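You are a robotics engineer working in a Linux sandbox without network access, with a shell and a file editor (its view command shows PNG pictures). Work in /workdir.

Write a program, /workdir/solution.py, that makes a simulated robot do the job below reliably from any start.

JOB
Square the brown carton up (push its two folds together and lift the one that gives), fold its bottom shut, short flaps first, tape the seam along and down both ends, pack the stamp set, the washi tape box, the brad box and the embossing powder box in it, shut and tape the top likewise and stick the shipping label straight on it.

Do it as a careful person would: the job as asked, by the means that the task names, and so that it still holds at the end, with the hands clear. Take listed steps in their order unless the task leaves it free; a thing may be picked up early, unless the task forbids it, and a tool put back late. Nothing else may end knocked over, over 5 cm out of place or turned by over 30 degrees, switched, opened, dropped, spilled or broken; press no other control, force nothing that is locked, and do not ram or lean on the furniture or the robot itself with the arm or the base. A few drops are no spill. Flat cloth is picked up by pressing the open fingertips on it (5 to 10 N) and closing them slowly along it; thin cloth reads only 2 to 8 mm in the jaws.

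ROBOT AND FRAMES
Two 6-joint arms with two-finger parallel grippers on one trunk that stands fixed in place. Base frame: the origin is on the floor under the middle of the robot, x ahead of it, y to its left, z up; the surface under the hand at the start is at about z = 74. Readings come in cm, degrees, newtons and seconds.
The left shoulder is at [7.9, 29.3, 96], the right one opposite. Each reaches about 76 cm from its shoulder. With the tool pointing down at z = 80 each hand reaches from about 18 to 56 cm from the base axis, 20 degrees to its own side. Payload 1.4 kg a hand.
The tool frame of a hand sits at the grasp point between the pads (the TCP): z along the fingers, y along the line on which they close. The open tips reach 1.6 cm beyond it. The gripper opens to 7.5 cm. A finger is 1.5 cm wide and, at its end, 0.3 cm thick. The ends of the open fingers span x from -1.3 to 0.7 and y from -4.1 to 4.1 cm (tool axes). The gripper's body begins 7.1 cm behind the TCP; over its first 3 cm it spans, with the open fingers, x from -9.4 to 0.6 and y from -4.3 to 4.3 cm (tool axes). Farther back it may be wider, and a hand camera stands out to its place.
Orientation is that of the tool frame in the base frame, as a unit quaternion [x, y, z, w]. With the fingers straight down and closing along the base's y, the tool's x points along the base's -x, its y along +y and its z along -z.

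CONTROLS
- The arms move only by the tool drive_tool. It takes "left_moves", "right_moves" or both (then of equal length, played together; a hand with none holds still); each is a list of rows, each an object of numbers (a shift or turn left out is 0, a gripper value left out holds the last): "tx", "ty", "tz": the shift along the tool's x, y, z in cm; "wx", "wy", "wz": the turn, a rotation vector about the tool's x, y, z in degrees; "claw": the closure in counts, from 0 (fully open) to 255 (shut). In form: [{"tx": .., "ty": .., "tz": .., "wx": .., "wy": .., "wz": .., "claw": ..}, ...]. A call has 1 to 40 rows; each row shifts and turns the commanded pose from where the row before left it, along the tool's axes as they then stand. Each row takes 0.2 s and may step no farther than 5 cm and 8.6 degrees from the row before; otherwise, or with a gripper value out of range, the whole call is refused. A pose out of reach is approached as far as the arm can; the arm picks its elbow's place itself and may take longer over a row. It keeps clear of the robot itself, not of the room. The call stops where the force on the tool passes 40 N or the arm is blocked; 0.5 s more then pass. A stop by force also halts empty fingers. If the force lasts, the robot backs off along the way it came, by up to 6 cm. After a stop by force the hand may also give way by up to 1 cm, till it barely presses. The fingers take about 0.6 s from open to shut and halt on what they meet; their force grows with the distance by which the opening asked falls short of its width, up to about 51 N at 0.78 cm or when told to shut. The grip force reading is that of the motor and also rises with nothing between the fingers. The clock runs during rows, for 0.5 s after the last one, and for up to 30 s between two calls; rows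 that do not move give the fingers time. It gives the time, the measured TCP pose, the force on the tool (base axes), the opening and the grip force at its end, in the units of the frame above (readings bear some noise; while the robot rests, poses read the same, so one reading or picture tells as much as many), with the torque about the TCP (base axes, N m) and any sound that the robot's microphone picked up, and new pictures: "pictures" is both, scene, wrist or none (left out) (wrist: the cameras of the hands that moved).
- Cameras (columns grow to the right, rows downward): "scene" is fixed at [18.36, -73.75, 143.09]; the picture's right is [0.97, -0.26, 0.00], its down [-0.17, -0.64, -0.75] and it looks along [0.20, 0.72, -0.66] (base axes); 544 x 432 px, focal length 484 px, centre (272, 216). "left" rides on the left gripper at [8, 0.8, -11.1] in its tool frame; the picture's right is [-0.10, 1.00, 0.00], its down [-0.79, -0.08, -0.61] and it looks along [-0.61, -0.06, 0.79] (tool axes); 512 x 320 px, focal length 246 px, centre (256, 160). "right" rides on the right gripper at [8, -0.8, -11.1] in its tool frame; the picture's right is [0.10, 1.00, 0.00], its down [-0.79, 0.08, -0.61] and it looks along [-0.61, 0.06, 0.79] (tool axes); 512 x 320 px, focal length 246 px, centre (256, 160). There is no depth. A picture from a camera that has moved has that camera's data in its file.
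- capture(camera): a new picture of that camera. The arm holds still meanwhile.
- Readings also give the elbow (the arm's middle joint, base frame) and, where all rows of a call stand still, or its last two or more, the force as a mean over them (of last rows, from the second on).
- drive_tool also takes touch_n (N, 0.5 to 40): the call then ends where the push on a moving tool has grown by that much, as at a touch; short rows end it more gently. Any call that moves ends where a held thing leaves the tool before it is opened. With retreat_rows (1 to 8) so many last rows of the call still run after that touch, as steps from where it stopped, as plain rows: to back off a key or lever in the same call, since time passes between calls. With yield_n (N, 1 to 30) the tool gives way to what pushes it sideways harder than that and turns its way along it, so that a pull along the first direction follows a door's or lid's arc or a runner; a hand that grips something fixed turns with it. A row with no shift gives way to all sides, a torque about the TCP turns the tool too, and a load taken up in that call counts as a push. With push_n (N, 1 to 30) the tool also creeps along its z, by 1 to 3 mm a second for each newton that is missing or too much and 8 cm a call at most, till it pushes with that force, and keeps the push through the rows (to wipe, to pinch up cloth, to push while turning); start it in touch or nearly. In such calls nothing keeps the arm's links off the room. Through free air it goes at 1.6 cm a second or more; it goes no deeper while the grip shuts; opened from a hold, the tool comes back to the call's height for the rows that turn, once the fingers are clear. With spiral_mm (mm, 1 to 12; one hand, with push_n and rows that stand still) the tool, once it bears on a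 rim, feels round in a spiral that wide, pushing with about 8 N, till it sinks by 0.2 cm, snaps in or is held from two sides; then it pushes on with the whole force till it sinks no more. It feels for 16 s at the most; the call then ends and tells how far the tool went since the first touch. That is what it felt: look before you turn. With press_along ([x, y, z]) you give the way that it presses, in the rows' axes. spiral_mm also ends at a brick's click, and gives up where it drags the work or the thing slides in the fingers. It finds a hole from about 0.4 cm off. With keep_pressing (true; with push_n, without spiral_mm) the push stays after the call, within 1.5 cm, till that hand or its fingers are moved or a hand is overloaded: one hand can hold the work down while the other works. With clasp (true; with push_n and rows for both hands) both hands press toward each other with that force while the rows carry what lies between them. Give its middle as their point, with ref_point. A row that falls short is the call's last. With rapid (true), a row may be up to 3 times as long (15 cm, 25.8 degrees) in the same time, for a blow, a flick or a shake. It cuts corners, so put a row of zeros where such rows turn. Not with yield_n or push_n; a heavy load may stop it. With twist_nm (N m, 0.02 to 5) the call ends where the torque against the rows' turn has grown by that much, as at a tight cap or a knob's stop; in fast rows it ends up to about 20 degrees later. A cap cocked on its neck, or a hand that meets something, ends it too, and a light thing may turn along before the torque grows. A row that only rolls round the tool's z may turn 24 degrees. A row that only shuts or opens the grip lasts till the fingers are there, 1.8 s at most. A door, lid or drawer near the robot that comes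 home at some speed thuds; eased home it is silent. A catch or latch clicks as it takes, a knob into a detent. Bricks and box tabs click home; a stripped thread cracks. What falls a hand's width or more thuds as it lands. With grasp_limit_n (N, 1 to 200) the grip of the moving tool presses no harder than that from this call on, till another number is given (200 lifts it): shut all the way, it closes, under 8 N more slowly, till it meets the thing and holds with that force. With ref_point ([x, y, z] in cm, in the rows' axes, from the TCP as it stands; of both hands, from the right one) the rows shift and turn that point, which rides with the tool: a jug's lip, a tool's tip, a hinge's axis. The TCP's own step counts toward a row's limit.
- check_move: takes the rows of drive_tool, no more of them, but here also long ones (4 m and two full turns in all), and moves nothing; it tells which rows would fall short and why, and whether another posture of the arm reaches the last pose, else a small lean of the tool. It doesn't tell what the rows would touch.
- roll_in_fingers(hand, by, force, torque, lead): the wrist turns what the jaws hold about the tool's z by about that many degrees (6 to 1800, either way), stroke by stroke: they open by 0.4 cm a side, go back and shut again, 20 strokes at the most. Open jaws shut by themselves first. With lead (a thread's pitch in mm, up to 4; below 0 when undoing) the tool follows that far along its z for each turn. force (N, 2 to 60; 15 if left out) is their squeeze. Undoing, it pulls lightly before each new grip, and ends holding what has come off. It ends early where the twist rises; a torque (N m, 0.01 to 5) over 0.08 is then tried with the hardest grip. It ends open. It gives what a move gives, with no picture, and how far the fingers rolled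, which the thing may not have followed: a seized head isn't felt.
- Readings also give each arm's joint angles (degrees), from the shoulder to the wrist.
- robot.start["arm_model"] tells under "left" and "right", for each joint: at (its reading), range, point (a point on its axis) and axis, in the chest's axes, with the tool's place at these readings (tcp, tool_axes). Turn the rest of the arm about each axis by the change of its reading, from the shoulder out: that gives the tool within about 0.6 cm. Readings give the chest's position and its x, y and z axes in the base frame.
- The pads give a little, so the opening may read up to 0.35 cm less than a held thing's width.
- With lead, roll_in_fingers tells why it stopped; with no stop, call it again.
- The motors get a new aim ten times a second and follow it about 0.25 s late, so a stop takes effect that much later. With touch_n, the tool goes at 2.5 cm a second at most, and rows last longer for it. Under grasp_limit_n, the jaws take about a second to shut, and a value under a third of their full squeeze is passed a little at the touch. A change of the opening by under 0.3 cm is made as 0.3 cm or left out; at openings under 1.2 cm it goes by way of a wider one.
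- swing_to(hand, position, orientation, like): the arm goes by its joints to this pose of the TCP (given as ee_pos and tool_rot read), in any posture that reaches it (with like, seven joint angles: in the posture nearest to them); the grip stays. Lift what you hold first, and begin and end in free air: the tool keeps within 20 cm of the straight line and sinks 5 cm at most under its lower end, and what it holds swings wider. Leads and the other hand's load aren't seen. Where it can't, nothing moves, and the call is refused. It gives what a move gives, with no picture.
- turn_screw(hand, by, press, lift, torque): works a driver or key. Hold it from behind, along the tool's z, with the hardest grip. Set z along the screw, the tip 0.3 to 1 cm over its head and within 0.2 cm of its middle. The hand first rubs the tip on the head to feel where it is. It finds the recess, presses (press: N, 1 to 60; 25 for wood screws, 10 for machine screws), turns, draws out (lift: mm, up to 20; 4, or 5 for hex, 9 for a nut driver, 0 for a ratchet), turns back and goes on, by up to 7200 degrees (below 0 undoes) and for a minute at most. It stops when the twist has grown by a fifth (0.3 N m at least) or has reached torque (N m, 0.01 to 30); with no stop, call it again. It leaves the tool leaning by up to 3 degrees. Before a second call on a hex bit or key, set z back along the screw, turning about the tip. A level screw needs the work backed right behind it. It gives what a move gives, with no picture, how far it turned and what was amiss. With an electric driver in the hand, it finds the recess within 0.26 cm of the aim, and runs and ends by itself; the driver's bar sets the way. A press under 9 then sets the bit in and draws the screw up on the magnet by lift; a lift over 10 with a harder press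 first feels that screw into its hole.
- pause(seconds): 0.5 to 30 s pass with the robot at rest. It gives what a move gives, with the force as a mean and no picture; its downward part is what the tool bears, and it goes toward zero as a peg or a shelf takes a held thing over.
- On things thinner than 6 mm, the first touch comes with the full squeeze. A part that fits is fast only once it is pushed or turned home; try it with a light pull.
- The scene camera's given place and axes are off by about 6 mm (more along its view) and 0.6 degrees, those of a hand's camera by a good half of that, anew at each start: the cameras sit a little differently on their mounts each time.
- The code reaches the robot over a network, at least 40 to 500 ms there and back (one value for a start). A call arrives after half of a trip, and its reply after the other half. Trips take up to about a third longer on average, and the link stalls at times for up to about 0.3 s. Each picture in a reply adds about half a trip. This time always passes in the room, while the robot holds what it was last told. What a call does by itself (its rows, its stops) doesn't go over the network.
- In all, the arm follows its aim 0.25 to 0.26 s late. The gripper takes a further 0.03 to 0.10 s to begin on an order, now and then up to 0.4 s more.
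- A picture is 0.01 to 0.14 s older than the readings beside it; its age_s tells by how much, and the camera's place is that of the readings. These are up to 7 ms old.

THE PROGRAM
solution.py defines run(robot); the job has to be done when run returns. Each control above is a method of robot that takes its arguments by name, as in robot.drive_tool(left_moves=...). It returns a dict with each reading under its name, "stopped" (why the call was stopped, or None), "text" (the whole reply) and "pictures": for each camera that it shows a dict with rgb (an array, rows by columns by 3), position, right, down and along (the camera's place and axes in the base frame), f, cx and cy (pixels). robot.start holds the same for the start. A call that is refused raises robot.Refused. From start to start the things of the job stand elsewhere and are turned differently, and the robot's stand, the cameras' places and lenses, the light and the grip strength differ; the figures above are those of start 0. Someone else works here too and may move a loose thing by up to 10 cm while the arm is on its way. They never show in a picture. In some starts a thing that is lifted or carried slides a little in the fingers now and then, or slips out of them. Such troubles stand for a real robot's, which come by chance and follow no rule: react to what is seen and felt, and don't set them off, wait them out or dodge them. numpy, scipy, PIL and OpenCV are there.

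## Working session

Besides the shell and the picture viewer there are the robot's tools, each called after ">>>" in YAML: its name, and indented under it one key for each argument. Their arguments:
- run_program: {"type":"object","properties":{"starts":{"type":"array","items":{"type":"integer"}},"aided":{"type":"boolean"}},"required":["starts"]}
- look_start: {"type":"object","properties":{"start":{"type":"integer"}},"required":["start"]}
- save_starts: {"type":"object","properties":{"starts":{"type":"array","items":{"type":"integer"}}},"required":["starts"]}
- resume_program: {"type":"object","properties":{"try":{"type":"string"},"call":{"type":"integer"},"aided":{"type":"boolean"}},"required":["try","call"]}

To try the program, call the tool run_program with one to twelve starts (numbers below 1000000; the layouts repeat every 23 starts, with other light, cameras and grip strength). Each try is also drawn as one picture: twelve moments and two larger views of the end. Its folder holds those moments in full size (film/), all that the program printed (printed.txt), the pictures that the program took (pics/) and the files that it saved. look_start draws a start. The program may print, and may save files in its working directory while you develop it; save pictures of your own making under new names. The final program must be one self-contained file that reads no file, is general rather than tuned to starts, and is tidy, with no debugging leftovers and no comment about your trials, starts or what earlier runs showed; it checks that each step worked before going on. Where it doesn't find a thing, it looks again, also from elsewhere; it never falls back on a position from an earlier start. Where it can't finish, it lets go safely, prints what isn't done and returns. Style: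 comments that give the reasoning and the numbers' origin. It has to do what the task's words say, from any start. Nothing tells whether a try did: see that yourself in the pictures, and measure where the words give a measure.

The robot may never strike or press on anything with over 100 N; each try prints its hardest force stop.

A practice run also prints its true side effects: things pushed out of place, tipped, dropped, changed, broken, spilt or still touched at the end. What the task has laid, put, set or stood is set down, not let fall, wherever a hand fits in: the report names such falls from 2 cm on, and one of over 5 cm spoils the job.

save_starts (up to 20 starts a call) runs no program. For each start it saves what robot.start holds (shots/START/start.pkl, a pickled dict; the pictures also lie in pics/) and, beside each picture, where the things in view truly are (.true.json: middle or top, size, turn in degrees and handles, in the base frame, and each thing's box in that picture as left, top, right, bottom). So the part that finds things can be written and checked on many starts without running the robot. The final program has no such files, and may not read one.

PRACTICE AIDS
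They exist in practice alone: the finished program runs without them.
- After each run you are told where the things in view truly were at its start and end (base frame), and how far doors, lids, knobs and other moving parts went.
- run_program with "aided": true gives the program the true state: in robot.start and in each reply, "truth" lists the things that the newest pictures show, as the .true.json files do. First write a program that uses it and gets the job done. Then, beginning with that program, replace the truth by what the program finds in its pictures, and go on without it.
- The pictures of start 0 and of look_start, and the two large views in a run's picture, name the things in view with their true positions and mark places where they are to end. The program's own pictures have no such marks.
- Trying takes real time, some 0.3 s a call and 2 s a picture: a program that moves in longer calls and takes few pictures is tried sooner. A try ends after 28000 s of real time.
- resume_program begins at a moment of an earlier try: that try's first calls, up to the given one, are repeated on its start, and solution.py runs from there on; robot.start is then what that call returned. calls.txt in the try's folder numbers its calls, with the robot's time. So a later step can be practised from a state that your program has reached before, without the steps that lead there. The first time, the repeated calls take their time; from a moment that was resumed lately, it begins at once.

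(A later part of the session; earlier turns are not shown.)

```bash
cd /workdir && wc -l src/[a-z]_*.py && cat src/g_tape.py
```

```text
   163 src/a_kin.py
   369 src/b_arm.py
   135 src/c_things.py
   295 src/d_see.py
   400 src/e_bench.py
   456 src/f_carton.py
   344 src/g_tape.py
   376 src/h_pack.py
   101 src/i_job.py
  2639 total


# ---------------------------------------------------------------------- taping

# The gun's handle is taken with the camera over the roll: only so can the wrist turn it nose down.
GRIP, HOLD, HANDLE_WIDTH = V(-5.8, -1.7, -0.4), Ry(-20) @ np.diag([1.0, -1.0, -1.0]), 2.1
GUN_WEIGHT, GUN_MIDDLE = 4.5, V(2.5, 0, 0)
GUN_BALLS = np.array([(*p, 2.8) for p in ring(ROLL, 2.3)[::3]] + [(x, -1.8, 0, 1.7) for x in range(-14, -2, 3)]
                     + [(*p, z, 1.3) for p in (ROLLER[:2], (12.5, -2.8), (10.5, -3.5)) for z in (-1.6, 0, 1.6)])
NOSE_DOWN = frame(-X, -Z)  # the gun's axes in the carton's
# The roller's way: y, z over the rim, the gun's lean, and the push along y and downward. The roller's radius
# is 1.2. On the far wall the gun has to lean by over 50 degrees, or its blade meets the rim and cuts.
WALL, TOP, TAIL, NEAR_LEAN, FAR_LEAN = END + 1.2, CARD + 1.5, 5.6, 20, -55
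OWN_TAIL = 3.2  # lower down the roller may be on the other strip's tail, and a snap there means no gap
FIRST_HALF = [(-7, 15), (-3.5, 5)]
SECOND_HALF = [(0, -5), (3, -15), (6, -33), (9.5, FAR_LEAN)]
CUT = [(WALL + 1.5, -5.3, -45), (WALL + 4, -4, -33), (WALL + 3, 5, -22)]
STICK, PRESS = 6, 15  # N: tape takes from about 4 on; the left hand keeps the carton from sliding away under that
BAND = np.linspace(V(10.3, -2, 0.1), V(13.1, -5.9, 0.1), 8)  # the middle of the tape between the roll and the roller
TAPE_WIDTH = 4.8


class TapeWork(CartonWork):
    def __init__(self, robot):
        super().__init__(robot)
        self.gun_home = self.gun_rest = None
        self.hold = HOLD  # the tool's axes in the gun's frame
        self.steer = 0.0  # how far beside the seam the roller is sent, so that it runs on it
        self.strips, self.strip_laid = 0, False

    def gun_point(self, point, p, G, push=O):
        """The aim that brings this point of the held gun to p, with the gun's axes G."""
        return Aim(p, G @ self.hold, (point - GRIP) @ self.hold, push)

    def held_gun(self):
        """Its load and its shape in the tool's axes."""
        return (GUN_WEIGHT, (GUN_MIDDLE - GRIP) @ self.hold), np.c_[(GUN_BALLS[:, :3] - GRIP) @ self.hold, GUN_BALLS[:, 3]]

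    def bear_gun(self):
        self.right.load, self.right.cargo = self.held_gun()

    # ------------------------------------------------------- the gun on the table

    def slide_aim(self, place, way):
        back, pitch = way
        p, G = self.gun.on_table(place)
        return Aim(p + G @ V(-back, *GRIP[1:]), G @ Ry(-pitch) @ DOWN, O)

    def plan_slide(self, start, goal):
        def rate(way):
            aims = [self.slide_aim(place, way) for place in (start, goal)]
            return self.rate(self.right, aims + [backed(aim, 10) for aim in aims], self.obstacles(self.gun)[1:], (), 5)

        return best(itertools.product((7.5, 10, 12.5), (0, 15, -10, 30)), rate, 3)

    def slide_gun(self, goal):
        arm, start = self.right, self.gun.place()
        way, rating = self.plan_slide(start, goal)
        if rating < -0.5:
            raise Trouble("the tape gun is out of reach")
        self.seize(arm, self.gun, lambda place: self.slide_aim(place, way), 5.5, HANDLE_WIDTH)
        self.move({arm: [self.slide_aim(start + share * (goal - start), way) for share in (0.33, 0.67, 1)]}, 1, 3)
        self.settle(arm, within=0.6)
        self.gun.p, self.gun.R = self.gun.on_table(goal)
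        self.let_go(arm, 5)
        self.watch(self.gun, arm)

    def lift_aims(self, place, tip):
        """The gun would sag in the jaws if lifted flat, so it is first tipped up on the rim of its roll.

        The rim is drawn back meanwhile, or the roll would swing over by its own width and push the carton.
        """
        p, G = self.gun.on_table(place)
        rim = ROLL + V(0, 4.9, -2.8)
        aims = [self.gun_point(rim, p + G @ (rim - 6.5 * sin(angle) * Y), G @ Rx(-angle)) for angle in (0, tip)]
        return aims + [aims[1].moved(9 * Z)]

    def plan_lift(self, place):
        def rate(tip):
            aims = self.lift_aims(place, tip)
            boxes = self.obstacles(self.gun)[1:]
            with as_if_holding(self.right, self.held_gun()[0], NOTHING):
                rating = self.rate(self.right, aims[1:], boxes, (), 5)
            return min(rating, self.rate(self.right, [aims[0], backed(aims[0], 10)], boxes, (), 5)) * min(1, tip / 60)**2

        return best((60, 52, 45), rate, 2.6)  # tipped by more than 64 degrees, it would not fall back flat if it slipped

    def stage_gun(self):
        """Slide it aside, out of the carton's way, and turn it till the wrist can take it."""
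        self.watch(self.gun, self.right)
        start = self.gun.place()
        if self.gun_home is None:
            self.gun_home = start
        roll = self.gun.on_table(self.gun_home)[0] + Rz(self.gun_home[2]) @ ROLL
        boxes, trial = self.obstacles(self.gun)[1:] + STAND, make_things()["tape gun"]

        def rate(place):
            trial.p, trial.R = trial.on_table(place)
            balls = np.c_[trial.p + GUN_BALLS[:, :3] @ trial.R.T, GUN_BALLS[:, 3]]
            rating = min(self.plan_lift(place)[1], 1 + clearance(balls, boxes))
            return min(rating, self.plan_slide(start, place)[1], self.plan_slide(self.gun_home, place)[1]) \
                if rating > 0 else rating

        # The table is only known to reach as far as the handle lay, 6 cm beyond the roll's middle.
        options = sorted(itertools.product(range(0, -17, -4), (-6, -3, 0, 3), range(10, 71, 5)),
                         key=lambda o: -o[0] / 2 + 2 * o[1] + o[2] / 5)
        places = [V(*(roll + V(dx, dy, 0) - Rz(self.gun_home[2] + a) @ ROLL)[:2], self.gun_home[2] + a)
                  for dx, dy, a in options if roll[0] + dx > self.near_edge + 3]
        goal, rating = best(places, rate, 2.6)
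        self.note("stage", start, goal, rating)
        if rating < 0:
            raise Trouble("no place from which to take the tape gun")
        self.slide_gun(goal)

    def restore_gun(self):
        for _ in range(3):
            self.watch(self.gun, self.right)
            off = self.gun.place() - self.gun_home
            if norm(off[:2]) < 2 and abs(wrap(off[2])) < 10:
                return
            self.slide_gun(self.gun.place() - V(*off[:2], wrap(off[2])))
        raise Trouble("the tape gun is not back in its place")

    def take_gun(self):
        arm = self.right
        self.watch(self.gun, arm)
        if self.plan_lift(self.gun.place())[1] < 0.5:
            self.stage_gun()
        tip = self.plan_lift(self.gun.place())[0]
        self.seize(arm, self.gun, lambda place: self.lift_aims(place, tip)[0], 5.5, HANDLE_WIDTH)
        _, tipped, up = self.lift_aims(self.gun.place(), tip)
        self.move({arm: tipped}, swing=4)
        self.bear_gun()
        self.gun_rest, self.gun.p, self.put_back = self.gun.place(), None, self.lay_gun_down
        self.move({arm: up}, step=0.9)

    def lay_gun_down(self):
        arm = self.right
        flat, tipped, up = self.lift_aims(self.gun_rest, self.plan_lift(self.gun_rest)[0])
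        if arm.width > HANDLE_WIDTH / 2:
            self.go({arm: up}, pace=0.7)
            self.move({arm: tipped}, step=1)
            arm.load = None
            self.move({arm: flat}, swing=4)
        self.gun.p, self.gun.R = self.gun.on_table(self.gun_rest)
        self.hold = HOLD
        self.let_go(arm, 5.5)

    # -------------------------------------------------------- the gun in the hand

    def measure_gun(self, views):
        """The gun turns in the jaws at times, and the roller has to keep within 1.4 cm of the seam.

        The band of tape is found in the same pictures as the carton, so the camera's own error cancels.
        """
        p, R = self.right.pose()
        across, angles = np.arange(-3.9, 4, 0.2), np.arange(-25, 25, 0.25)
        inside = np.abs(across) < TAPE_WIDTH / 2
        points = p + np.array([(BAND[:, None] + across[:, None] * Z - GRIP) @ (R @ HOLD.T @ Ry(a)).T for a in angles])
        scores = sum(view.shows("tape", points).mean(1) @ np.where(inside, 1, -1.5) for view in views) / inside.sum()
        if scores.max() < 0.4:
            raise Trouble("cannot see how the tape gun sits in the hand")
        angle = angles[scores > 0.85 * scores.max()].mean()
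        self.hold = Ry(-angle) @ HOLD
        self.bear_gun()
        self.note("gun", angle, scores.max(), len(views))
        if abs(angle) > 12:
            raise Trouble("the tape gun has turned in the jaws")

    def gun_aim(self, carton, y, z, lean, along=0.0, down=0.0):
        G = carton.R
        return self.gun_point(ROLLER, carton.p + G @ V(0, y, HEIGHT / 2 + z), G @ Rx(lean) @ NOSE_DOWN, G @ V(0, along, -down))

    @staticmethod
    def press_aim(carton, way, up=0.0, force=0.0, along=0.0):
        """The left fingertips on the top, at x and y, the hand swung, laid over and rolled so far."""
        x, y, swing, lean, roll = way
        return Aim(carton.p + carton.R @ V(x, y, HEIGHT / 2 + CARD + up),
                   carton.R @ Rz(-swing) @ Rx(-lean) @ Rz(-roll) @ DOWN,
                   V(0.6, 0, 1.6) if roll > 45 else V(-0.3, 0.3, 1.6), carton.R @ V(0, along, -force))

    def plan_taping(self, carton):
        """The left hand first holds both flaps ahead of the gun, then the far one beside the gun's way."""
        shut = carton.folded(0, 90, 90)
        boxes, left, right = self.obstacles(self.carton, self.gun), self.left, self.right
        top = [(y, TOP, lean, 1, STICK) for y, lean in FIRST_HALF[-1:] + SECOND_HALF[1::2]]
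        keys = [(-WALL - 2.5, -TAIL, NEAR_LEAN), (-WALL, -TAIL, NEAR_LEAN, STICK), *top, (WALL, -2, FAR_LEAN, -STICK),
                (WALL, -TAIL, FAR_LEAN, -STICK), *CUT[1:]]
        near, far = ([self.gun_aim(shut, *key) for key in part] for part in (keys[:3], keys[2:]))
        with as_if_holding(right, *self.held_gun()):
            ratings = [self.rate(right, near + far[1:], boxes, (), HANDLE_WIDTH)]
            if ratings[0] < 0:
                return None, ratings[0]

            def rate(way, guns, width, force):
                aims = [self.press_aim(shut, way, *key) for key in ((0,), (0, force), (6.5 if width else 3,))]
                rating = self.rate(left, aims, boxes, shut.boxes(), width)
                widths = {left: width / 2, right: HANDLE_WIDTH}
                return min(rating, *(2 * self.apart({left: aims[1], right: gun}, widths) - 1 for gun in guns)) \
                    if rating > 0 else rating

            ahead = best([(0, 6, 0, lean, 90) for lean in (40, 48, 32, 56)], lambda way: rate(way, near, 7, PRESS), 2.5)
            beside = best([(5.6, y, swing, lean, roll) for y in (6, 8.5) for lean in (77, 68, 55) for roll in (90, 15)
                           for swing in (40, 50, 60, 30, 20)], lambda way: rate(way, far, 0, PRESS), 2)
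        return (ahead[0], beside[0]), min(*ratings, ahead[1], beside[1])

    def roll(self, *keys, step=0.5):
        """Move the roller through these keys; gives the y and z that it has got to."""
        carton, aside = self.carton, (-0.7, 0, 0, 0.7)[self.strips % 4]  # a third and fourth strip try beside the first
        aims = [self.gun_aim(carton, *key) for key in keys]
        self.move({self.right: [aim.moved((self.steer + aside) * carton.R[:, 0], aim.push) for aim in aims]}, step=step, swing=3)
        x, y, z = carton.R.T @ (self.right.point() - carton.p) - HEIGHT / 2 * Z
        self.steer = np.clip(self.steer - 0.6 * (x - aside), -1, 1)
        self.note("roll", keys[-1], V(x, y, z))
        return y, z

    def roll_along(self, keys, y, z):
        """Along the top, from the height that the roller has been found at, so that it presses as much as told."""
        for goal, lean in keys:
            if goal > y:
                y, z = self.roll((goal, min(z, TOP + 0.5), lean, 1, STICK))
                if y < goal - 2 or z < 0.3 and y < 8:
                    raise Trouble("the roller does not run along the top")
        return z

    def roll_up(self):
        """Up the near wall. The arm is soft, so the wall is felt for and the roller pressed down only past the rim."""
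        wall = self.roll((-WALL, -TAIL, NEAR_LEAN), (-WALL, -TAIL, NEAR_LEAN, 4))[0]
        if abs(wall + WALL) > 2.5:
            raise Trouble("the roller missed the carton's end")
        for force in STICK + V(0, 2):
            self.roll((wall, -TAIL, NEAR_LEAN, force), (wall, -OWN_TAIL, NEAR_LEAN, force, -1))
            if "rip" in self.heard:
                break
        else:
            raise Trouble("the tape does not take")
        self.heard = []
        self.roll((wall, -1, NEAR_LEAN, force, -1), (wall, -0.5, NEAR_LEAN, 4, -1))
        y = wall
        for height in np.arange(0.2, 4, 0.6):
            y, z = self.roll((max(wall, y - 1.2), height, NEAR_LEAN, 3, -0.5))
            if y > wall + 2.4 and z > 0.8:  # its axle is a whole radius past the rim
                return self.roll_along(FIRST_HALF, *self.roll((y, TOP, NEAR_LEAN, 0.5, STICK)))
        raise Trouble("the roller does not get over the rim")

    def roll_down(self, top):
        """Over the far rim till the roller drops, and only well below it hard against the wall, or it would jump back up."""
        top = self.roll_along(SECOND_HALF, -END, top)
        for ahead in np.arange(10, 15, 0.7):
            wall, z = self.roll((ahead, top, FAR_LEAN, 0.5, 3), step=0.3)
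            if z < top - 0.9:
                break
        else:
            raise Trouble("the roller does not find the far rim")
        for down in np.arange(2.5, 7, 0.6):
            wall, z = self.roll((wall, top - down, FAR_LEAN, -1.5, 0.5), step=0.3)
            if z < top - 2.6:
                break
        else:
            raise Trouble("the roller does not get down the far end")
        before = len(self.heard)
        self.roll((wall, z, FAR_LEAN, -STICK, 1), (wall, -OWN_TAIL, FAR_LEAN, -STICK, 1), step=0.3)
        whole = "snap" not in self.heard and "rip" in self.heard[before:] and self.heard.count("rip") >= 8
        self.note("heard", self.heard)
        self.roll((wall, -TAIL, FAR_LEAN, -STICK, 1), step=0.3)
        return whole

    def lay_strip(self):
        """Up the near end, along the seam, down the far end. Tape rips as it comes off the roll, and snaps at a gap."""
        left, right = self.arms
        waiting = [self.gun_aim(self.carton, -WALL - gap, z, NEAR_LEAN) for z in (1, -2, -5) for gap in (6, 4.5)]
        self.go({right: best(waiting, lambda aim: self.rate(right, [aim], self.obstacles(), (), HANDLE_WIDTH), 2.5)[0]}, pace=0.7)
        points = np.vstack([self.carton.corners()[::3], np.tile(right.point(), (12, 1))])
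        views = sum((self.peer(left, points, 30, 46, unit(self.carton.R @ V(0, -slant, -1)), 0.2) for slant in (0.2, 0.7)), [])
        self.measure_gun(self.watch_carton(left, views=views))
        carton = self.carton
        ways, rating = self.plan_taping(carton)
        if rating < -0.5:
            raise Trouble("no room for the tape gun")
        ahead, beside = ways

        def press(way, *keys):
            self.move({left: [self.press_aim(carton, way, *key) for key in keys]}, step=0.8)
            self.note("press", carton.R.T @ (left.point() - left.aim.p))

        self.go({left: self.press_aim(carton, ahead, 8)}, {left: 7})
        self.check_carton()
        self.watched, self.doubts = [], [carton.folded(0, 54, 54), carton.folded(0, 90, 90)]
        press(ahead, (6.5,), (3, 3), (0, 9), (0, PRESS))
        if left.point()[2] > left.aim.p[2] + 1.8:
            raise Trouble("the long flaps do not lie down")
        self.grip({left: 3.5})
        carton.flaps[0, ::2], self.heard, self.steer = 90, [], 0
        self.strips += 1
        self.move({right: [self.gun_aim(carton, -WALL - gap, -TAIL, NEAR_LEAN) for gap in (4, 2.5)]})
        self.settle(right)
        top = self.roll_up()
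        press(ahead, (0,), (4,))
        self.go({left: self.press_aim(carton, beside, 3)}, {left: 0})
        press(beside, (0,), (0, PRESS), (0, PRESS, 2.5))  # it also leans against the roller's push on the far wall
        whole = self.roll_down(top)
        self.roll(*CUT)
        self.strip_laid = whole
        press(beside, (0,), (3,))
        self.park(left)
        if not whole:
            raise Trouble("the tape did not stick all the way")

    def bare_spots(self, views, path, normal):
        """How many points of a line on the carton are no redder than the card beside it in any picture that has them.

        Seen at a slant, the tape still raises red against green by 7 %; bare card differs by 2 %.
        """
        carton, most = self.carton, np.full(len(path), np.nan)
        for view in views:
            points = carton.p + (path[:, None] + np.outer((-4.2, -3.6, -1.2, -0.6, 0.6, 1.2, 3.6, 4.2), X)) @ carton.R.T
            pixels = view.project(points)
            if unit(view.eye[0] - points.mean((0, 1))) @ carton.R @ normal > 0.2:
                red = np.log(cv2.GaussianBlur(view.rgb, (0, 0), 0.8)[view.index(pixels)] + 4.0) @ V(1, -1, 0)
                redder = red[:, 2:6].mean(1) - np.maximum(red[:, :2].mean(1), red[:, 6:].mean(1))
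                most = np.fmax(most, np.where(view.sees(pixels).all(1), redder, np.nan))
        self.note("bare", normal, 100 * most)
        return (most < 0.04).sum()

    def check_tape(self):
        """Look at the seam and at both ends."""
        carton = self.carton
        ends = {arm: V(0, arm.sign * END, HEIGHT / 2) - np.outer((1, 2, 3, 4), Z) for arm in self.arms}
        views = sum((self.peer(arm, carton.p + ends[arm] @ carton.R.T, 22, 44, unit(carton.R @ V(0, -arm.sign, -1)), 0.3)
                     for arm in self.arms), [])
        views += self.watch_carton(*self.arms)
        bare = self.bare_spots(views, V(0, 0, HEIGHT / 2 + CARD) + np.outer(np.arange(-9, 10), Y), Z)
        if bare + sum(self.bare_spots(views, ends[arm], arm.sign * Y) for arm in self.arms) > 1:
            self.strip_laid = False
            raise Trouble("there is a gap in the tape")

    def tape(self):
        if not self.strip_laid:
            self.bring(lambda carton: self.plan_taping(carton)[1], (35, 28, 42, 20), V(43, -18))
            self.take_gun()
            self.lay_strip()
            self.lay_gun_down()
        self.check_tape()
        self.strips, self.strip_laid = 0, False
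```

```bash
cd /workdir && cat src/b_arm.py && cat src/i_job.py
```

```text
# ---------------------------------------------------------------------- arms

TIP = V(-0.3, 0, 1.6)  # the middle of the shut fingertips, in tool axes
STIFFNESS = V(80, 80, 80, 10, 10, 10)  # N m per radian: joint deflection against the force read
FLEX = V(0, 0.08, 0.05, 0.75, 1, 1)  # degrees per N m that the readings miss: pictures against readings
FRICTION = V(0.22, 0.55, 0.5, 0.4, 0.5, 0.4)  # degrees by which each joint rests short of its aim
MOST_AHEAD = 10.2  # cm; a tool that stands about 12 cm off its command counts as blocked
# The finger's outline as the hand cameras show it: z, the x of its slanted edge, its thickness.
FINGER = ((1.6, -1.3, 0.3), (0, -1.9, 0.5), (-1.5, -3.0, 0.9), (-3, -4.5, 1.5), (-4.3, -6.7, 2.1),
          (-5.3, -9.4, 2.3), (-6.7, -9.4, 2.3))


# The robot's own stand: its platform, its post and the two arm bases.
STAND = [Box((-4, 0, 80), np.eye(3), (40, 88, 12)), Box((-3, 0, 125), np.eye(3), (14, 14, 80)),
         Box((6, 30, 91), np.eye(3), (13, 12, 12)), Box((6, -30, 91), np.eye(3), (13, 12, 12))]


@functools.lru_cache(maxsize=None)
def hand_shape(width):
    """The hand as balls (x, y, z, radius) in tool axes: fingers, rail, motor, camera."""
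    balls = []
    for z, back, thick in FINGER:
        for x in np.linspace(0.6, back, 2 + int(-back / 1.6)):
            balls += [(x, s * (width / 2 + y), z, 0) for s in (1, -1) for y in (0, thick)]
    balls += [(x, y, -8, 0.9) for x in (-8.5, -6.5, -4.4, -2.3, -0.3) for y in (-3.4, -1.2, 1.2, 3.4)]
    balls += [(-TIP_OFF, 0, z, 3.1) for z in (-10.5, -13, -15.5, -18)]
    balls += [(x, 0, -11.7, 0.9) for x in (0.5, 2.5, 4.5, 6.5)] + [(8.8, 0, -11.9, 2.2)]
    return np.array(balls)


NOTHING = np.zeros((0, 4))
TIP_BALLS = 28  # the first so many of them are the last 3 cm of the fingers


def clearance(balls, boxes):
    if not len(boxes):
        return 99.0
    R, centre, size = (np.array([getattr(box, k) for box in boxes]) for k in ("R", "centre", "size"))
    d = np.abs((balls[:, :3] - centre[:, None]) @ R) - size[:, None] / 2
    outside = np.maximum(d, 0)
    deepest = np.maximum(np.maximum(d[..., 0], d[..., 1]), d[..., 2])
    return (np.sqrt(np.einsum("ijk,ijk->ij", outside, outside)) + np.minimum(deepest, 0) - balls[:, 3]).min()


def separation(a, b):
    return (cdist(a[:, :3], b[:, :3]) - a[:, 3:] - b[:, 3]).min()


class Aim:
    """What a hand is to do: bring its point `at` to p, with axes R, and exert `push` there."""

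    def __init__(self, p, R, at=TIP, push=O):
        self.p, self.R, self.at, self.push = np.asarray(p, float), R, at, push

    def pose(self):
        return self.p - self.R @ self.at, self.R

    def moved(self, shift=O, push=O):
        return Aim(self.p + shift, self.R, self.at, push)

    def toward(self, other, share):
        p = self.p + self.R @ (other.at - self.at)
        R = self.R @ turn(share * rotvec(self.R.T @ other.R))
        return Aim(p + share * (other.p - p), R, other.at, self.push + share * (other.push - self.push))


class Arm:
    """One arm: its calibration, its readings, and the command that it holds."""

    def __init__(self, side, reading):
        self.side, self.sign = side, 1 if side == "left" else -1
        self.error = np.zeros(18)  # joint zeros, base turn and shift, camera turn and shift
        self.load = None  # (weight, centre of mass in tool axes) of what it carries
        self.cargo = NOTHING  # the same thing as balls in tool axes
        self.aim, self.adrift = Aim(O, DOWN), False
        self.read(reading)
        self.rest()

    def read(self, reading):
        self.reading = np.array(reading[self.side + "_joint angles"])[[0, 1, 3, 4, 5, 6]]
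        self.width = reading[self.side + "_grip_width"]
        self.q = self.reading + FLEX * sum(self.torques(self.reading, self.aim))

    def rest(self):
        """After a stop the robot takes the hand's place as its command, and a loaded hand then sinks below that."""
        self.aim = Aim(*self.pose(), at=O)
        self.sent, self.lead = self.command(self.q, self.aim), np.zeros(6)

    def torques(self, q, aim):
        """The joint torques from the arm's own weight, and from the load and the aim's push."""
        points, axes, p, R = chain(self.sign, q + self.error[:6])

        def torque(place, force):
            return np.cross(axes, (place - points) / 100) @ force

        links = torque((points[2] + 2.5 * points[3]) / 3.5, -14 * Z) * (np.arange(6) < 3)
        outside = torque(p + R @ aim.at, -aim.push)
        if self.load:
            outside += torque(p + R @ self.load[1], -self.load[0] * Z)
        return links + torque(p + R @ V(-3.5, 0, -12), -8 * Z), outside

    def command(self, q, aim):
        """The motors bear the arm's own weight, but yield to anything more."""
        own, outside = self.torques(q, aim)
        ahead = -FLEX * (own + outside) - np.degrees(outside / STIFFNESS)
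        if aim.push.any():
            ahead *= min(1, MOST_AHEAD / norm(forward(self.sign, q + ahead)[0] - forward(self.sign, q)[0]))
        return q + ahead

    def to_world(self, p, R=None, error=None):
        error = self.error if error is None else error
        B, s = turn(error[6:9]), shoulder(self.sign)
        p = s + (p - s) @ B.T + error[9:12]
        return p if R is None else (p, B @ R)

    def pose(self, q=None, error=None):
        """Where the tool truly is at these joint readings."""
        error = self.error if error is None else error
        return self.to_world(*forward(self.sign, (self.q if q is None else q) + error[:6]), error)

    def point(self):
        """Where the aim's point has got to."""
        p, R = self.pose()
        return p + R @ self.aim.at

    def joints(self, aim):
        """The joint angles at which the tool is at the aim, and how many cm of reach are left."""
        B, s = turn(self.error[6:9]), shoulder(self.sign)
        p, R = aim.pose()
        q, spare = inverse(self.sign, s + B.T @ (p - s - self.error[9:12]), B.T @ R)
        return q - self.error[:6], spare

    def margin(self, aim):
        """Degrees left to the nearest joint limit; a cm of reach counts as 8 of them."""
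        q, spare = self.joints(aim)
        both = np.array([q, self.command(q, aim) if self.load or aim.push.any() else q])
        return min((both - Q_LOW).min(), (Q_HIGH - both).min(), 8 * (spare - 0.4), 2 * (both[:, 2].min() - 25))

    def push(self):
        """The force that the aim's point exerts, from how far the joints are held off their command."""
        points, axes, p, R = chain(self.sign, self.q + self.error[:6])
        torque = np.radians(self.sent - self.lead - self.reading) * STIFFNESS + self.torques(self.q, self.aim.moved())[1]
        weight = 1 / (FRICTION * STIFFNESS)
        J = np.cross(axes, (p + R @ self.aim.at - points) / 100)
        return np.linalg.lstsq(J * weight[:, None], torque * weight, rcond=None)[0]

    def balls(self, q=None, width=None, true=True, cargo=None):
        """The hand, its cargo and the links as balls, where they truly are or where they are read."""
        q = (self.q if q is None else q) + true * self.error[:6]
        points, axes, p, R = chain(self.sign, q)
        hand = np.vstack([hand_shape(round(self.width if width is None else width, 1)),
                          self.cargo if cargo is None else cargo])
        # The forearm runs above the elbow's axis; the sizes are those that check_move keeps clear.
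        share, along = np.linspace(0, 1, 7)[:, None], Rz(-self.sign * q[0]) @ Ry(q[1] + q[2] - 90)
        elbow = points[2] + FORE_UP * along[:, 2]
        links = np.vstack([elbow + 3 * along[:, 0], points[1] + share[3:] * (points[2] - points[1]),
                           elbow + share * (points[3] - elbow), (points[3] + points[4]) / 2,
                           points[4] + np.outer((5, 7.5), self.sign * axes[4])])
        centres = np.vstack([p + hand[:, :3] @ R.T, links])
        return np.c_[self.to_world(centres) if true else centres, np.r_[hand[:, 3], 8.3, [4.1] * 11, [3.7] * 3]]


class Body:
    """Both arms, moved through drive_tool."""

    ROW = (4.0, 7.2)  # cm and degrees a row in free air, inside drive_tool's limits

    def __init__(self, robot):
        self.robot, self.heard = robot, []
        self.left, self.right = self.arms = [Arm(side, robot.start) for side in SIDES]

    def other(self, arm):
        return self.right if arm is self.left else self.left

    def read(self, reply):
        for arm in self.arms:
            arm.read(reply)
        for line in reply["text"].splitlines():
            if line.startswith("heard:"):
                self.heard += [sound.strip() for sound in line[len("heard:"):].split(",")]

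    def pause(self, seconds):
        self.read(self.robot.pause(seconds=seconds))

    def send(self, commands, claws=None, **options):
        """Play lists of joint commands, leading each joint by its friction."""
        poses = {}
        for arm, qs in commands.items():
            poses[arm] = [forward(arm.sign, arm.sent)]
            for q in np.clip(qs, Q_LOW + 1, Q_HIGH - 1):
                arm.lead = np.clip(arm.lead + q - (arm.sent - arm.lead), -FRICTION, FRICTION)
                arm.sent = q + arm.lead
                poses[arm].append(forward(arm.sign, arm.sent))
        self.play(poses, claws, **options)

    def play(self, poses, claws=None, **options):
        rows = {arm: [] for arm in poses}
        for k in range(1, len(next(iter(poses.values())))):
            steps = {arm: (P[k - 1][1].T @ (P[k][0] - P[k - 1][0]), rotvec(P[k - 1][1].T @ P[k][1]))
                     for arm, P in poses.items()}
            n = max(math.ceil(max(norm(t) / 4.95, norm(w) / 8.55, 0.5)) for t, w in steps.values())
            for arm, (t, w) in steps.items():
                for i in range(n):
                    step = [*turn(-w * i / n) @ t / n, *w / n]
                    rows[arm].append(dict(zip(("tx", "ty", "tz", "wx", "wy", "wz"), map(float, step))))
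        for arm, width in (claws or {}).items():
            rows[arm][0]["claw"] = round(255 * (1 - min(max(width, 0), 7.5) / 7.5))
        for k in range(0, len(next(iter(rows.values()))), 40):
            reply = self.robot.drive_tool(**{a.side + "_moves": r[k:k + 40] for a, r in rows.items()}, **options)
            self.read(reply)
            short = re.search(r"row (\d+):[^)]*short by", reply["text"])
            if reply["stopped"] or short and len(rows[arm]) > 1:  # a lone row only grips or trims
                for arm in rows:
                    arm.rest()
                    arm.adrift = True
                    if not reply["stopped"]:  # only a stop resets the command; else it stays about at that row
                        p, R = poses[arm][0]
                        for row in rows[arm][:k + int(short[1])]:
                            step = V(*row.values())
                            p, R = p + R @ step[:3], R @ turn(step[3:6])
                        arm.sent = inverse(arm.sign, p, R)[0]
                raise Stopped(reply["stopped"] or "a pose is out of reach")

    def realign(self, arm):
        """Rows count from the command, so once that is in doubt it is given anew as a whole pose."""
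        p, R = forward(arm.sign, arm.sent)
        with contextlib.suppress(self.robot.Refused):
            self.read(self.robot.swing_to(hand=arm.side, position=p.tolist(),
                                          orientation=Rotation.from_matrix(R).as_quat().tolist()))
            arm.adrift = False

    def move(self, paths, step=2.0, swing=6.0, claws=None, **options):
        """Straight from aim to aim, at so many cm and degrees a row; paths maps arms to aims."""
        paths = {arm: p if isinstance(p, list) else [p] for arm, p in paths.items()}
        commands = {arm: [] for arm in paths}
        for k in range(len(next(iter(paths.values())))):
            n = 1
            for arm, path in paths.items():
                a, b = arm.aim.toward(path[k], 0), path[k]
                n = max(n, norm(b.p - a.p) / step, norm(rotvec(a.R.T @ b.R)) / swing, norm(b.push - a.push) / 1.5)
            n = math.ceil(n)
            for arm, path in paths.items():
                aims = [arm.aim.toward(path[k], (i + 1) / n) for i in range(n)]
                commands[arm] += [arm.command(arm.joints(a)[0], a) for a in aims]
                arm.aim = path[k]
        self.send(commands, claws, **options)

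    def room(self, qs, boxes, widths=None):
        """The least gap between the arms in qs, at those readings, and the boxes, the stand and each other.

        The robot guards itself by its readings, while real contact goes by the true places: both count.
        """
        shapes = [{arm: arm.balls(qs.get(arm), (widths or {}).get(arm), true) for arm in self.arms}
                  for true in (True, False)]
        return min(*(separation(*both.values()) for both in shapes),
                   *(clearance(shapes[0][arm], boxes) for arm in qs),
                   *(clearance(both[arm], STAND) for both in shapes for arm in qs))

    def way(self, start, goal, boxes, widths):
        """Joint waypoints for the arms in goal, round the boxes: a road map, checked as it is used."""
        arms, rng = list(goal), np.random.default_rng(0)
        levers = np.tile(V(45, 45, 40, 28, 22, 16), len(arms)) * np.pi / 180  # cm a degree, at the most

        def split(q):
            return dict(zip(arms, q.reshape(-1, 6)))

        def room(q):
            return self.room(split(q), boxes, widths)

        def free(a, b):
            n = math.ceil(norm((b - a) * levers) / 2.5) + 1
            return all(room(a + (b - a) * k) > need for k in rng.permutation(np.arange(1, n)) / n)

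        nodes = [np.concatenate([qs[arm] for arm in arms]) for qs in (start, goal)]
        need = min(2.5, room(nodes[0]) - 0.4, room(nodes[1]) - 0.4)
        if free(*nodes):
            return [goal]
        if len(arms) > 1:
            return None
        checked = {}
        for spread in (10, 18, 28, 40):
            for _ in range(60):
                q = nodes[0] + (nodes[1] - nodes[0]) * np.clip(rng.uniform(-0.4, 1.4), 0, 1)
                q = np.clip(q + spread * rng.normal(size=6), Q_LOW + 12, Q_HIGH - 12)
                if q[2] > 35 and abs(q[0]) < 95 and room(q) > 3:
                    nodes.append(q)
            cost = cdist(nodes * levers, nodes * levers) + 8
            for (i, j), ok in checked.items():
                cost[i, j] = cost[j, i] = cost[i, j] * ok
            for _ in range(80):
                before = dijkstra(cost, indices=1, return_predecessors=True)[1]
                route = [0]
                while route[-1] >= 0 and route[-1] != 1:
                    route.append(before[route[-1]])
                if route[-1] < 0:
                    break
                for i, j in zip(route, route[1:]):
                    if (i, j) not in checked:
                        checked[i, j] = free(nodes[i], nodes[j])
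                    if not checked[i, j]:
                        cost[i, j] = cost[j, i] = 0
                        break
                else:
                    return [split(nodes[i]) for i in route[1:]]
        return None

    def travel(self, aims, boxes, claws=None, pace=1.0):
        """Through free air to the aims: both arms at once where the way is straight, else in turn."""
        start = {arm: arm.q for arm in aims}
        goal = {arm: np.clip(arm.joints(aim)[0], Q_LOW + 1, Q_HIGH - 1) for arm, aim in aims.items()}
        widths = {arm: max(arm.width, width) for arm, width in (claws or {}).items()}
        waypoints = self.way(start, goal, boxes, widths)
        if waypoints is None:
            if len(aims) == 1:
                raise NoWay("no free way for the %s arm" % next(iter(aims)).side)
            for arm in sorted(aims, key=lambda a: -self.room({a: goal[a]}, [])):
                self.travel({arm: aims[arm]}, boxes, {a: w for a, w in (claws or {}).items() if a is arm}, pace)
            return
        commands = {arm: [] for arm in aims}
        for a, b in zip([start] + waypoints, waypoints):
            n = 0
            for arm in aims:
                P = [forward(arm.sign, a[arm] + (b[arm] - a[arm]) * k / 12) for k in range(13)]
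                n = max(n, *(max(norm(p - o) / self.ROW[0], norm(rotvec(Q.T @ R)) / self.ROW[1])
                             for (o, Q), (p, R) in zip(P, P[1:])))
            n = math.ceil(12 * n / pace + 0.01)
            for arm in aims:  # one row of rest at each waypoint keeps the arm from cutting the corner
                commands[arm] += [arm.command(a[arm] + (b[arm] - a[arm]) * min(1, (k + 1) / n), aims[arm])
                                  for k in range(n + 1)]
        for arm, aim in aims.items():
            arm.aim = aim
        self.send(commands, claws)
        for arm in aims:
            if arm.adrift or norm(arm.pose()[0] - arm.pose(goal[arm])[0]) > 2.5:
                self.realign(arm)

    def grip(self, claws, **options):
        self.play({arm: [forward(arm.sign, arm.sent)] * 2 for arm in claws}, claws, **options)

    def land(self, aims, steps=6):
        """Sink from 1 cm over the aims, each hand till it is held up; gives how high over its aim that was.

        Along their length the fingers are stiff, so 3 mm decide between pressing hard and not touching.
        """
        ups = dict.fromkeys(aims, 1.0)
        for _ in range(steps):
            sinking = {arm: up - 0.35 for arm, up in ups.items() if arm.point()[2] < arm.aim.p[2] + 0.35}
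            if sinking:
                ups.update(sinking)
                self.move({arm: aims[arm].moved(up * Z) for arm, up in ups.items()})
        return {arm: arm.point()[2] - aim.p[2] for arm, aim in aims.items()}

    def settle(self, *arms, within=0.2):
        """Work off what friction has left between the aims and the readings, in free air."""
        for _ in range(3):
            poses = {}
            for arm in arms:
                if norm(arm.point() - arm.aim.p) > within:
                    q = arm.joints(arm.aim)[0]
                    miss, before = q - arm.q, forward(arm.sign, arm.sent)
                    back = (miss * arm.lead < 0) & (np.abs(miss) > 0.2)
                    arm.lead = np.clip(np.where(back, np.sign(miss) * FRICTION, arm.lead + miss), -2.5, 2.5)
                    arm.sent = arm.command(q, arm.aim) + arm.lead
                    poses[arm] = [before, forward(arm.sign, arm.sent)]
            if not poses:
                return
            self.play(poses)




# --------------------------------------------------------------------- the job


class Job(PackWork):
    def rate_flaps(self, carton):
        if carton.flaps[0, ::2].max() >= 30:
            return self.plan_longs(carton)[1]
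        rating = self.rate_deep(carton)
        for plan in [self.plan_shorts] * int(carton.flaps[0, 1::2].min() < 35) + [self.plan_longs]:
            rating = min(rating, plan(carton)[1]) if rating > 0 else rating
        return rating

    def measure_flaps(self):
        """The angles of the upper flaps: the long ones, and the short ones unless those hide them."""
        views, flaps = self.know_carton(), self.carton.flaps[0]
        for k in (0, 2, 1, 3):
            if k % 2 == 0 or flaps[::2].max() < 30:
                flaps[k] = flap_angle(self.carton, views, k)
        self.note("flaps", flaps)
        return flaps[::2], flaps[1::2]

    def shut(self, deepest):
        """Fold the upper end's flaps, the short ones first. Unless these rest at 83 degrees, the long ones jam on them."""
        if self.measure_flaps()[0].min() > 40:
            return
        self.bring(self.rate_flaps, (15, 25, 5), V(41, -14))
        longs, shorts = self.measure_flaps()
        if longs.max() < 30:
            if shorts.min() < 35:
                self.fold_pair(self.plan_shorts(self.carton))
                if self.measure_flaps()[1].min() < 30:
                    raise Trouble("a short flap has not been folded")
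            self.bend_shorts(deepest, 20)
            if self.measure_flaps()[1].min() < 72:
                raise Trouble("a short flap springs back too far")
        self.fold_pair(self.plan_longs(self.carton))
        if self.measure_flaps()[0].min() < 30:
            raise Trouble("a long flap has not been folded")

    def turn_over(self):
        """Name the other end the one in hand; upend() then brings it up."""
        self.carton.R = self.carton.R @ Ry(180)
        self.carton.flaps = self.carton.flaps[::-1, [2, 1, 0, 3]]

    def open_wide(self):
        self.bring(lambda carton: min(self.rate_packing(carton), self.plan_shorts(carton, 40)[1]), (15, 5, 25), V(40, -20))
        self.spread_shorts()
        if self.measure_flaps()[1].max() > -12:
            raise Trouble("the short flaps do not stay spread")

    def retry(self, step, times=6):
        """Run a step, which begins by seeing how things stand, again if it goes wrong."""
        last = None
        for attempt in range(times):
            try:
                if last:
                    self.recover()
                if isinstance(last, NoRoom):
                    self.make_room()
                return step()
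            except (Trouble, self.robot.Refused) as trouble:
                if attempt == times - 1:
                    raise
                print("Trying again:", trouble)
                last = trouble

    def steps(self):
        # At the top the short flaps cannot be bent as deep: the boxes lie under them.
        return [("find the things", self.survey),
                ("lay the tape gun ready", self.stage_gun),
                ("square the carton", self.square_up),
                ("stand it bottom up", self.upend),
                ("fold the bottom shut", functools.partial(self.shut, 155)),
                ("tape the bottom", self.tape),
                ("take the top in hand", self.turn_over),
                ("stand it top up", self.upend),
                ("spread the top flaps", self.open_wide),
                *[("pack the " + name, functools.partial(self.pack, self.things[name])) for name in GOODS],
                ("slide the boxes together", self.close_up),
                ("fold the top shut", functools.partial(self.shut, 142)),
                ("tape the top", self.tape),
                ("put the tape gun back", self.restore_gun),
                ("stick the label on", self.stick_label),
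                ("draw the hands back", self.recover)]


def run(robot):
    job = Job(robot)
    steps = job.steps()
    for k, (_, step) in enumerate(steps):
        try:
            job.retry(step)
        except Exception as error:  # whatever it was, nothing may be left hanging in a hand
            print("Giving up:", error)
            print("Not done:", "; ".join(name for name, _ in steps[k:-1]))
            with contextlib.suppress(Trouble, robot.Refused):
                job.retry(job.recover, 3)
            return
    print("The carton is packed, taped and labelled.")
```

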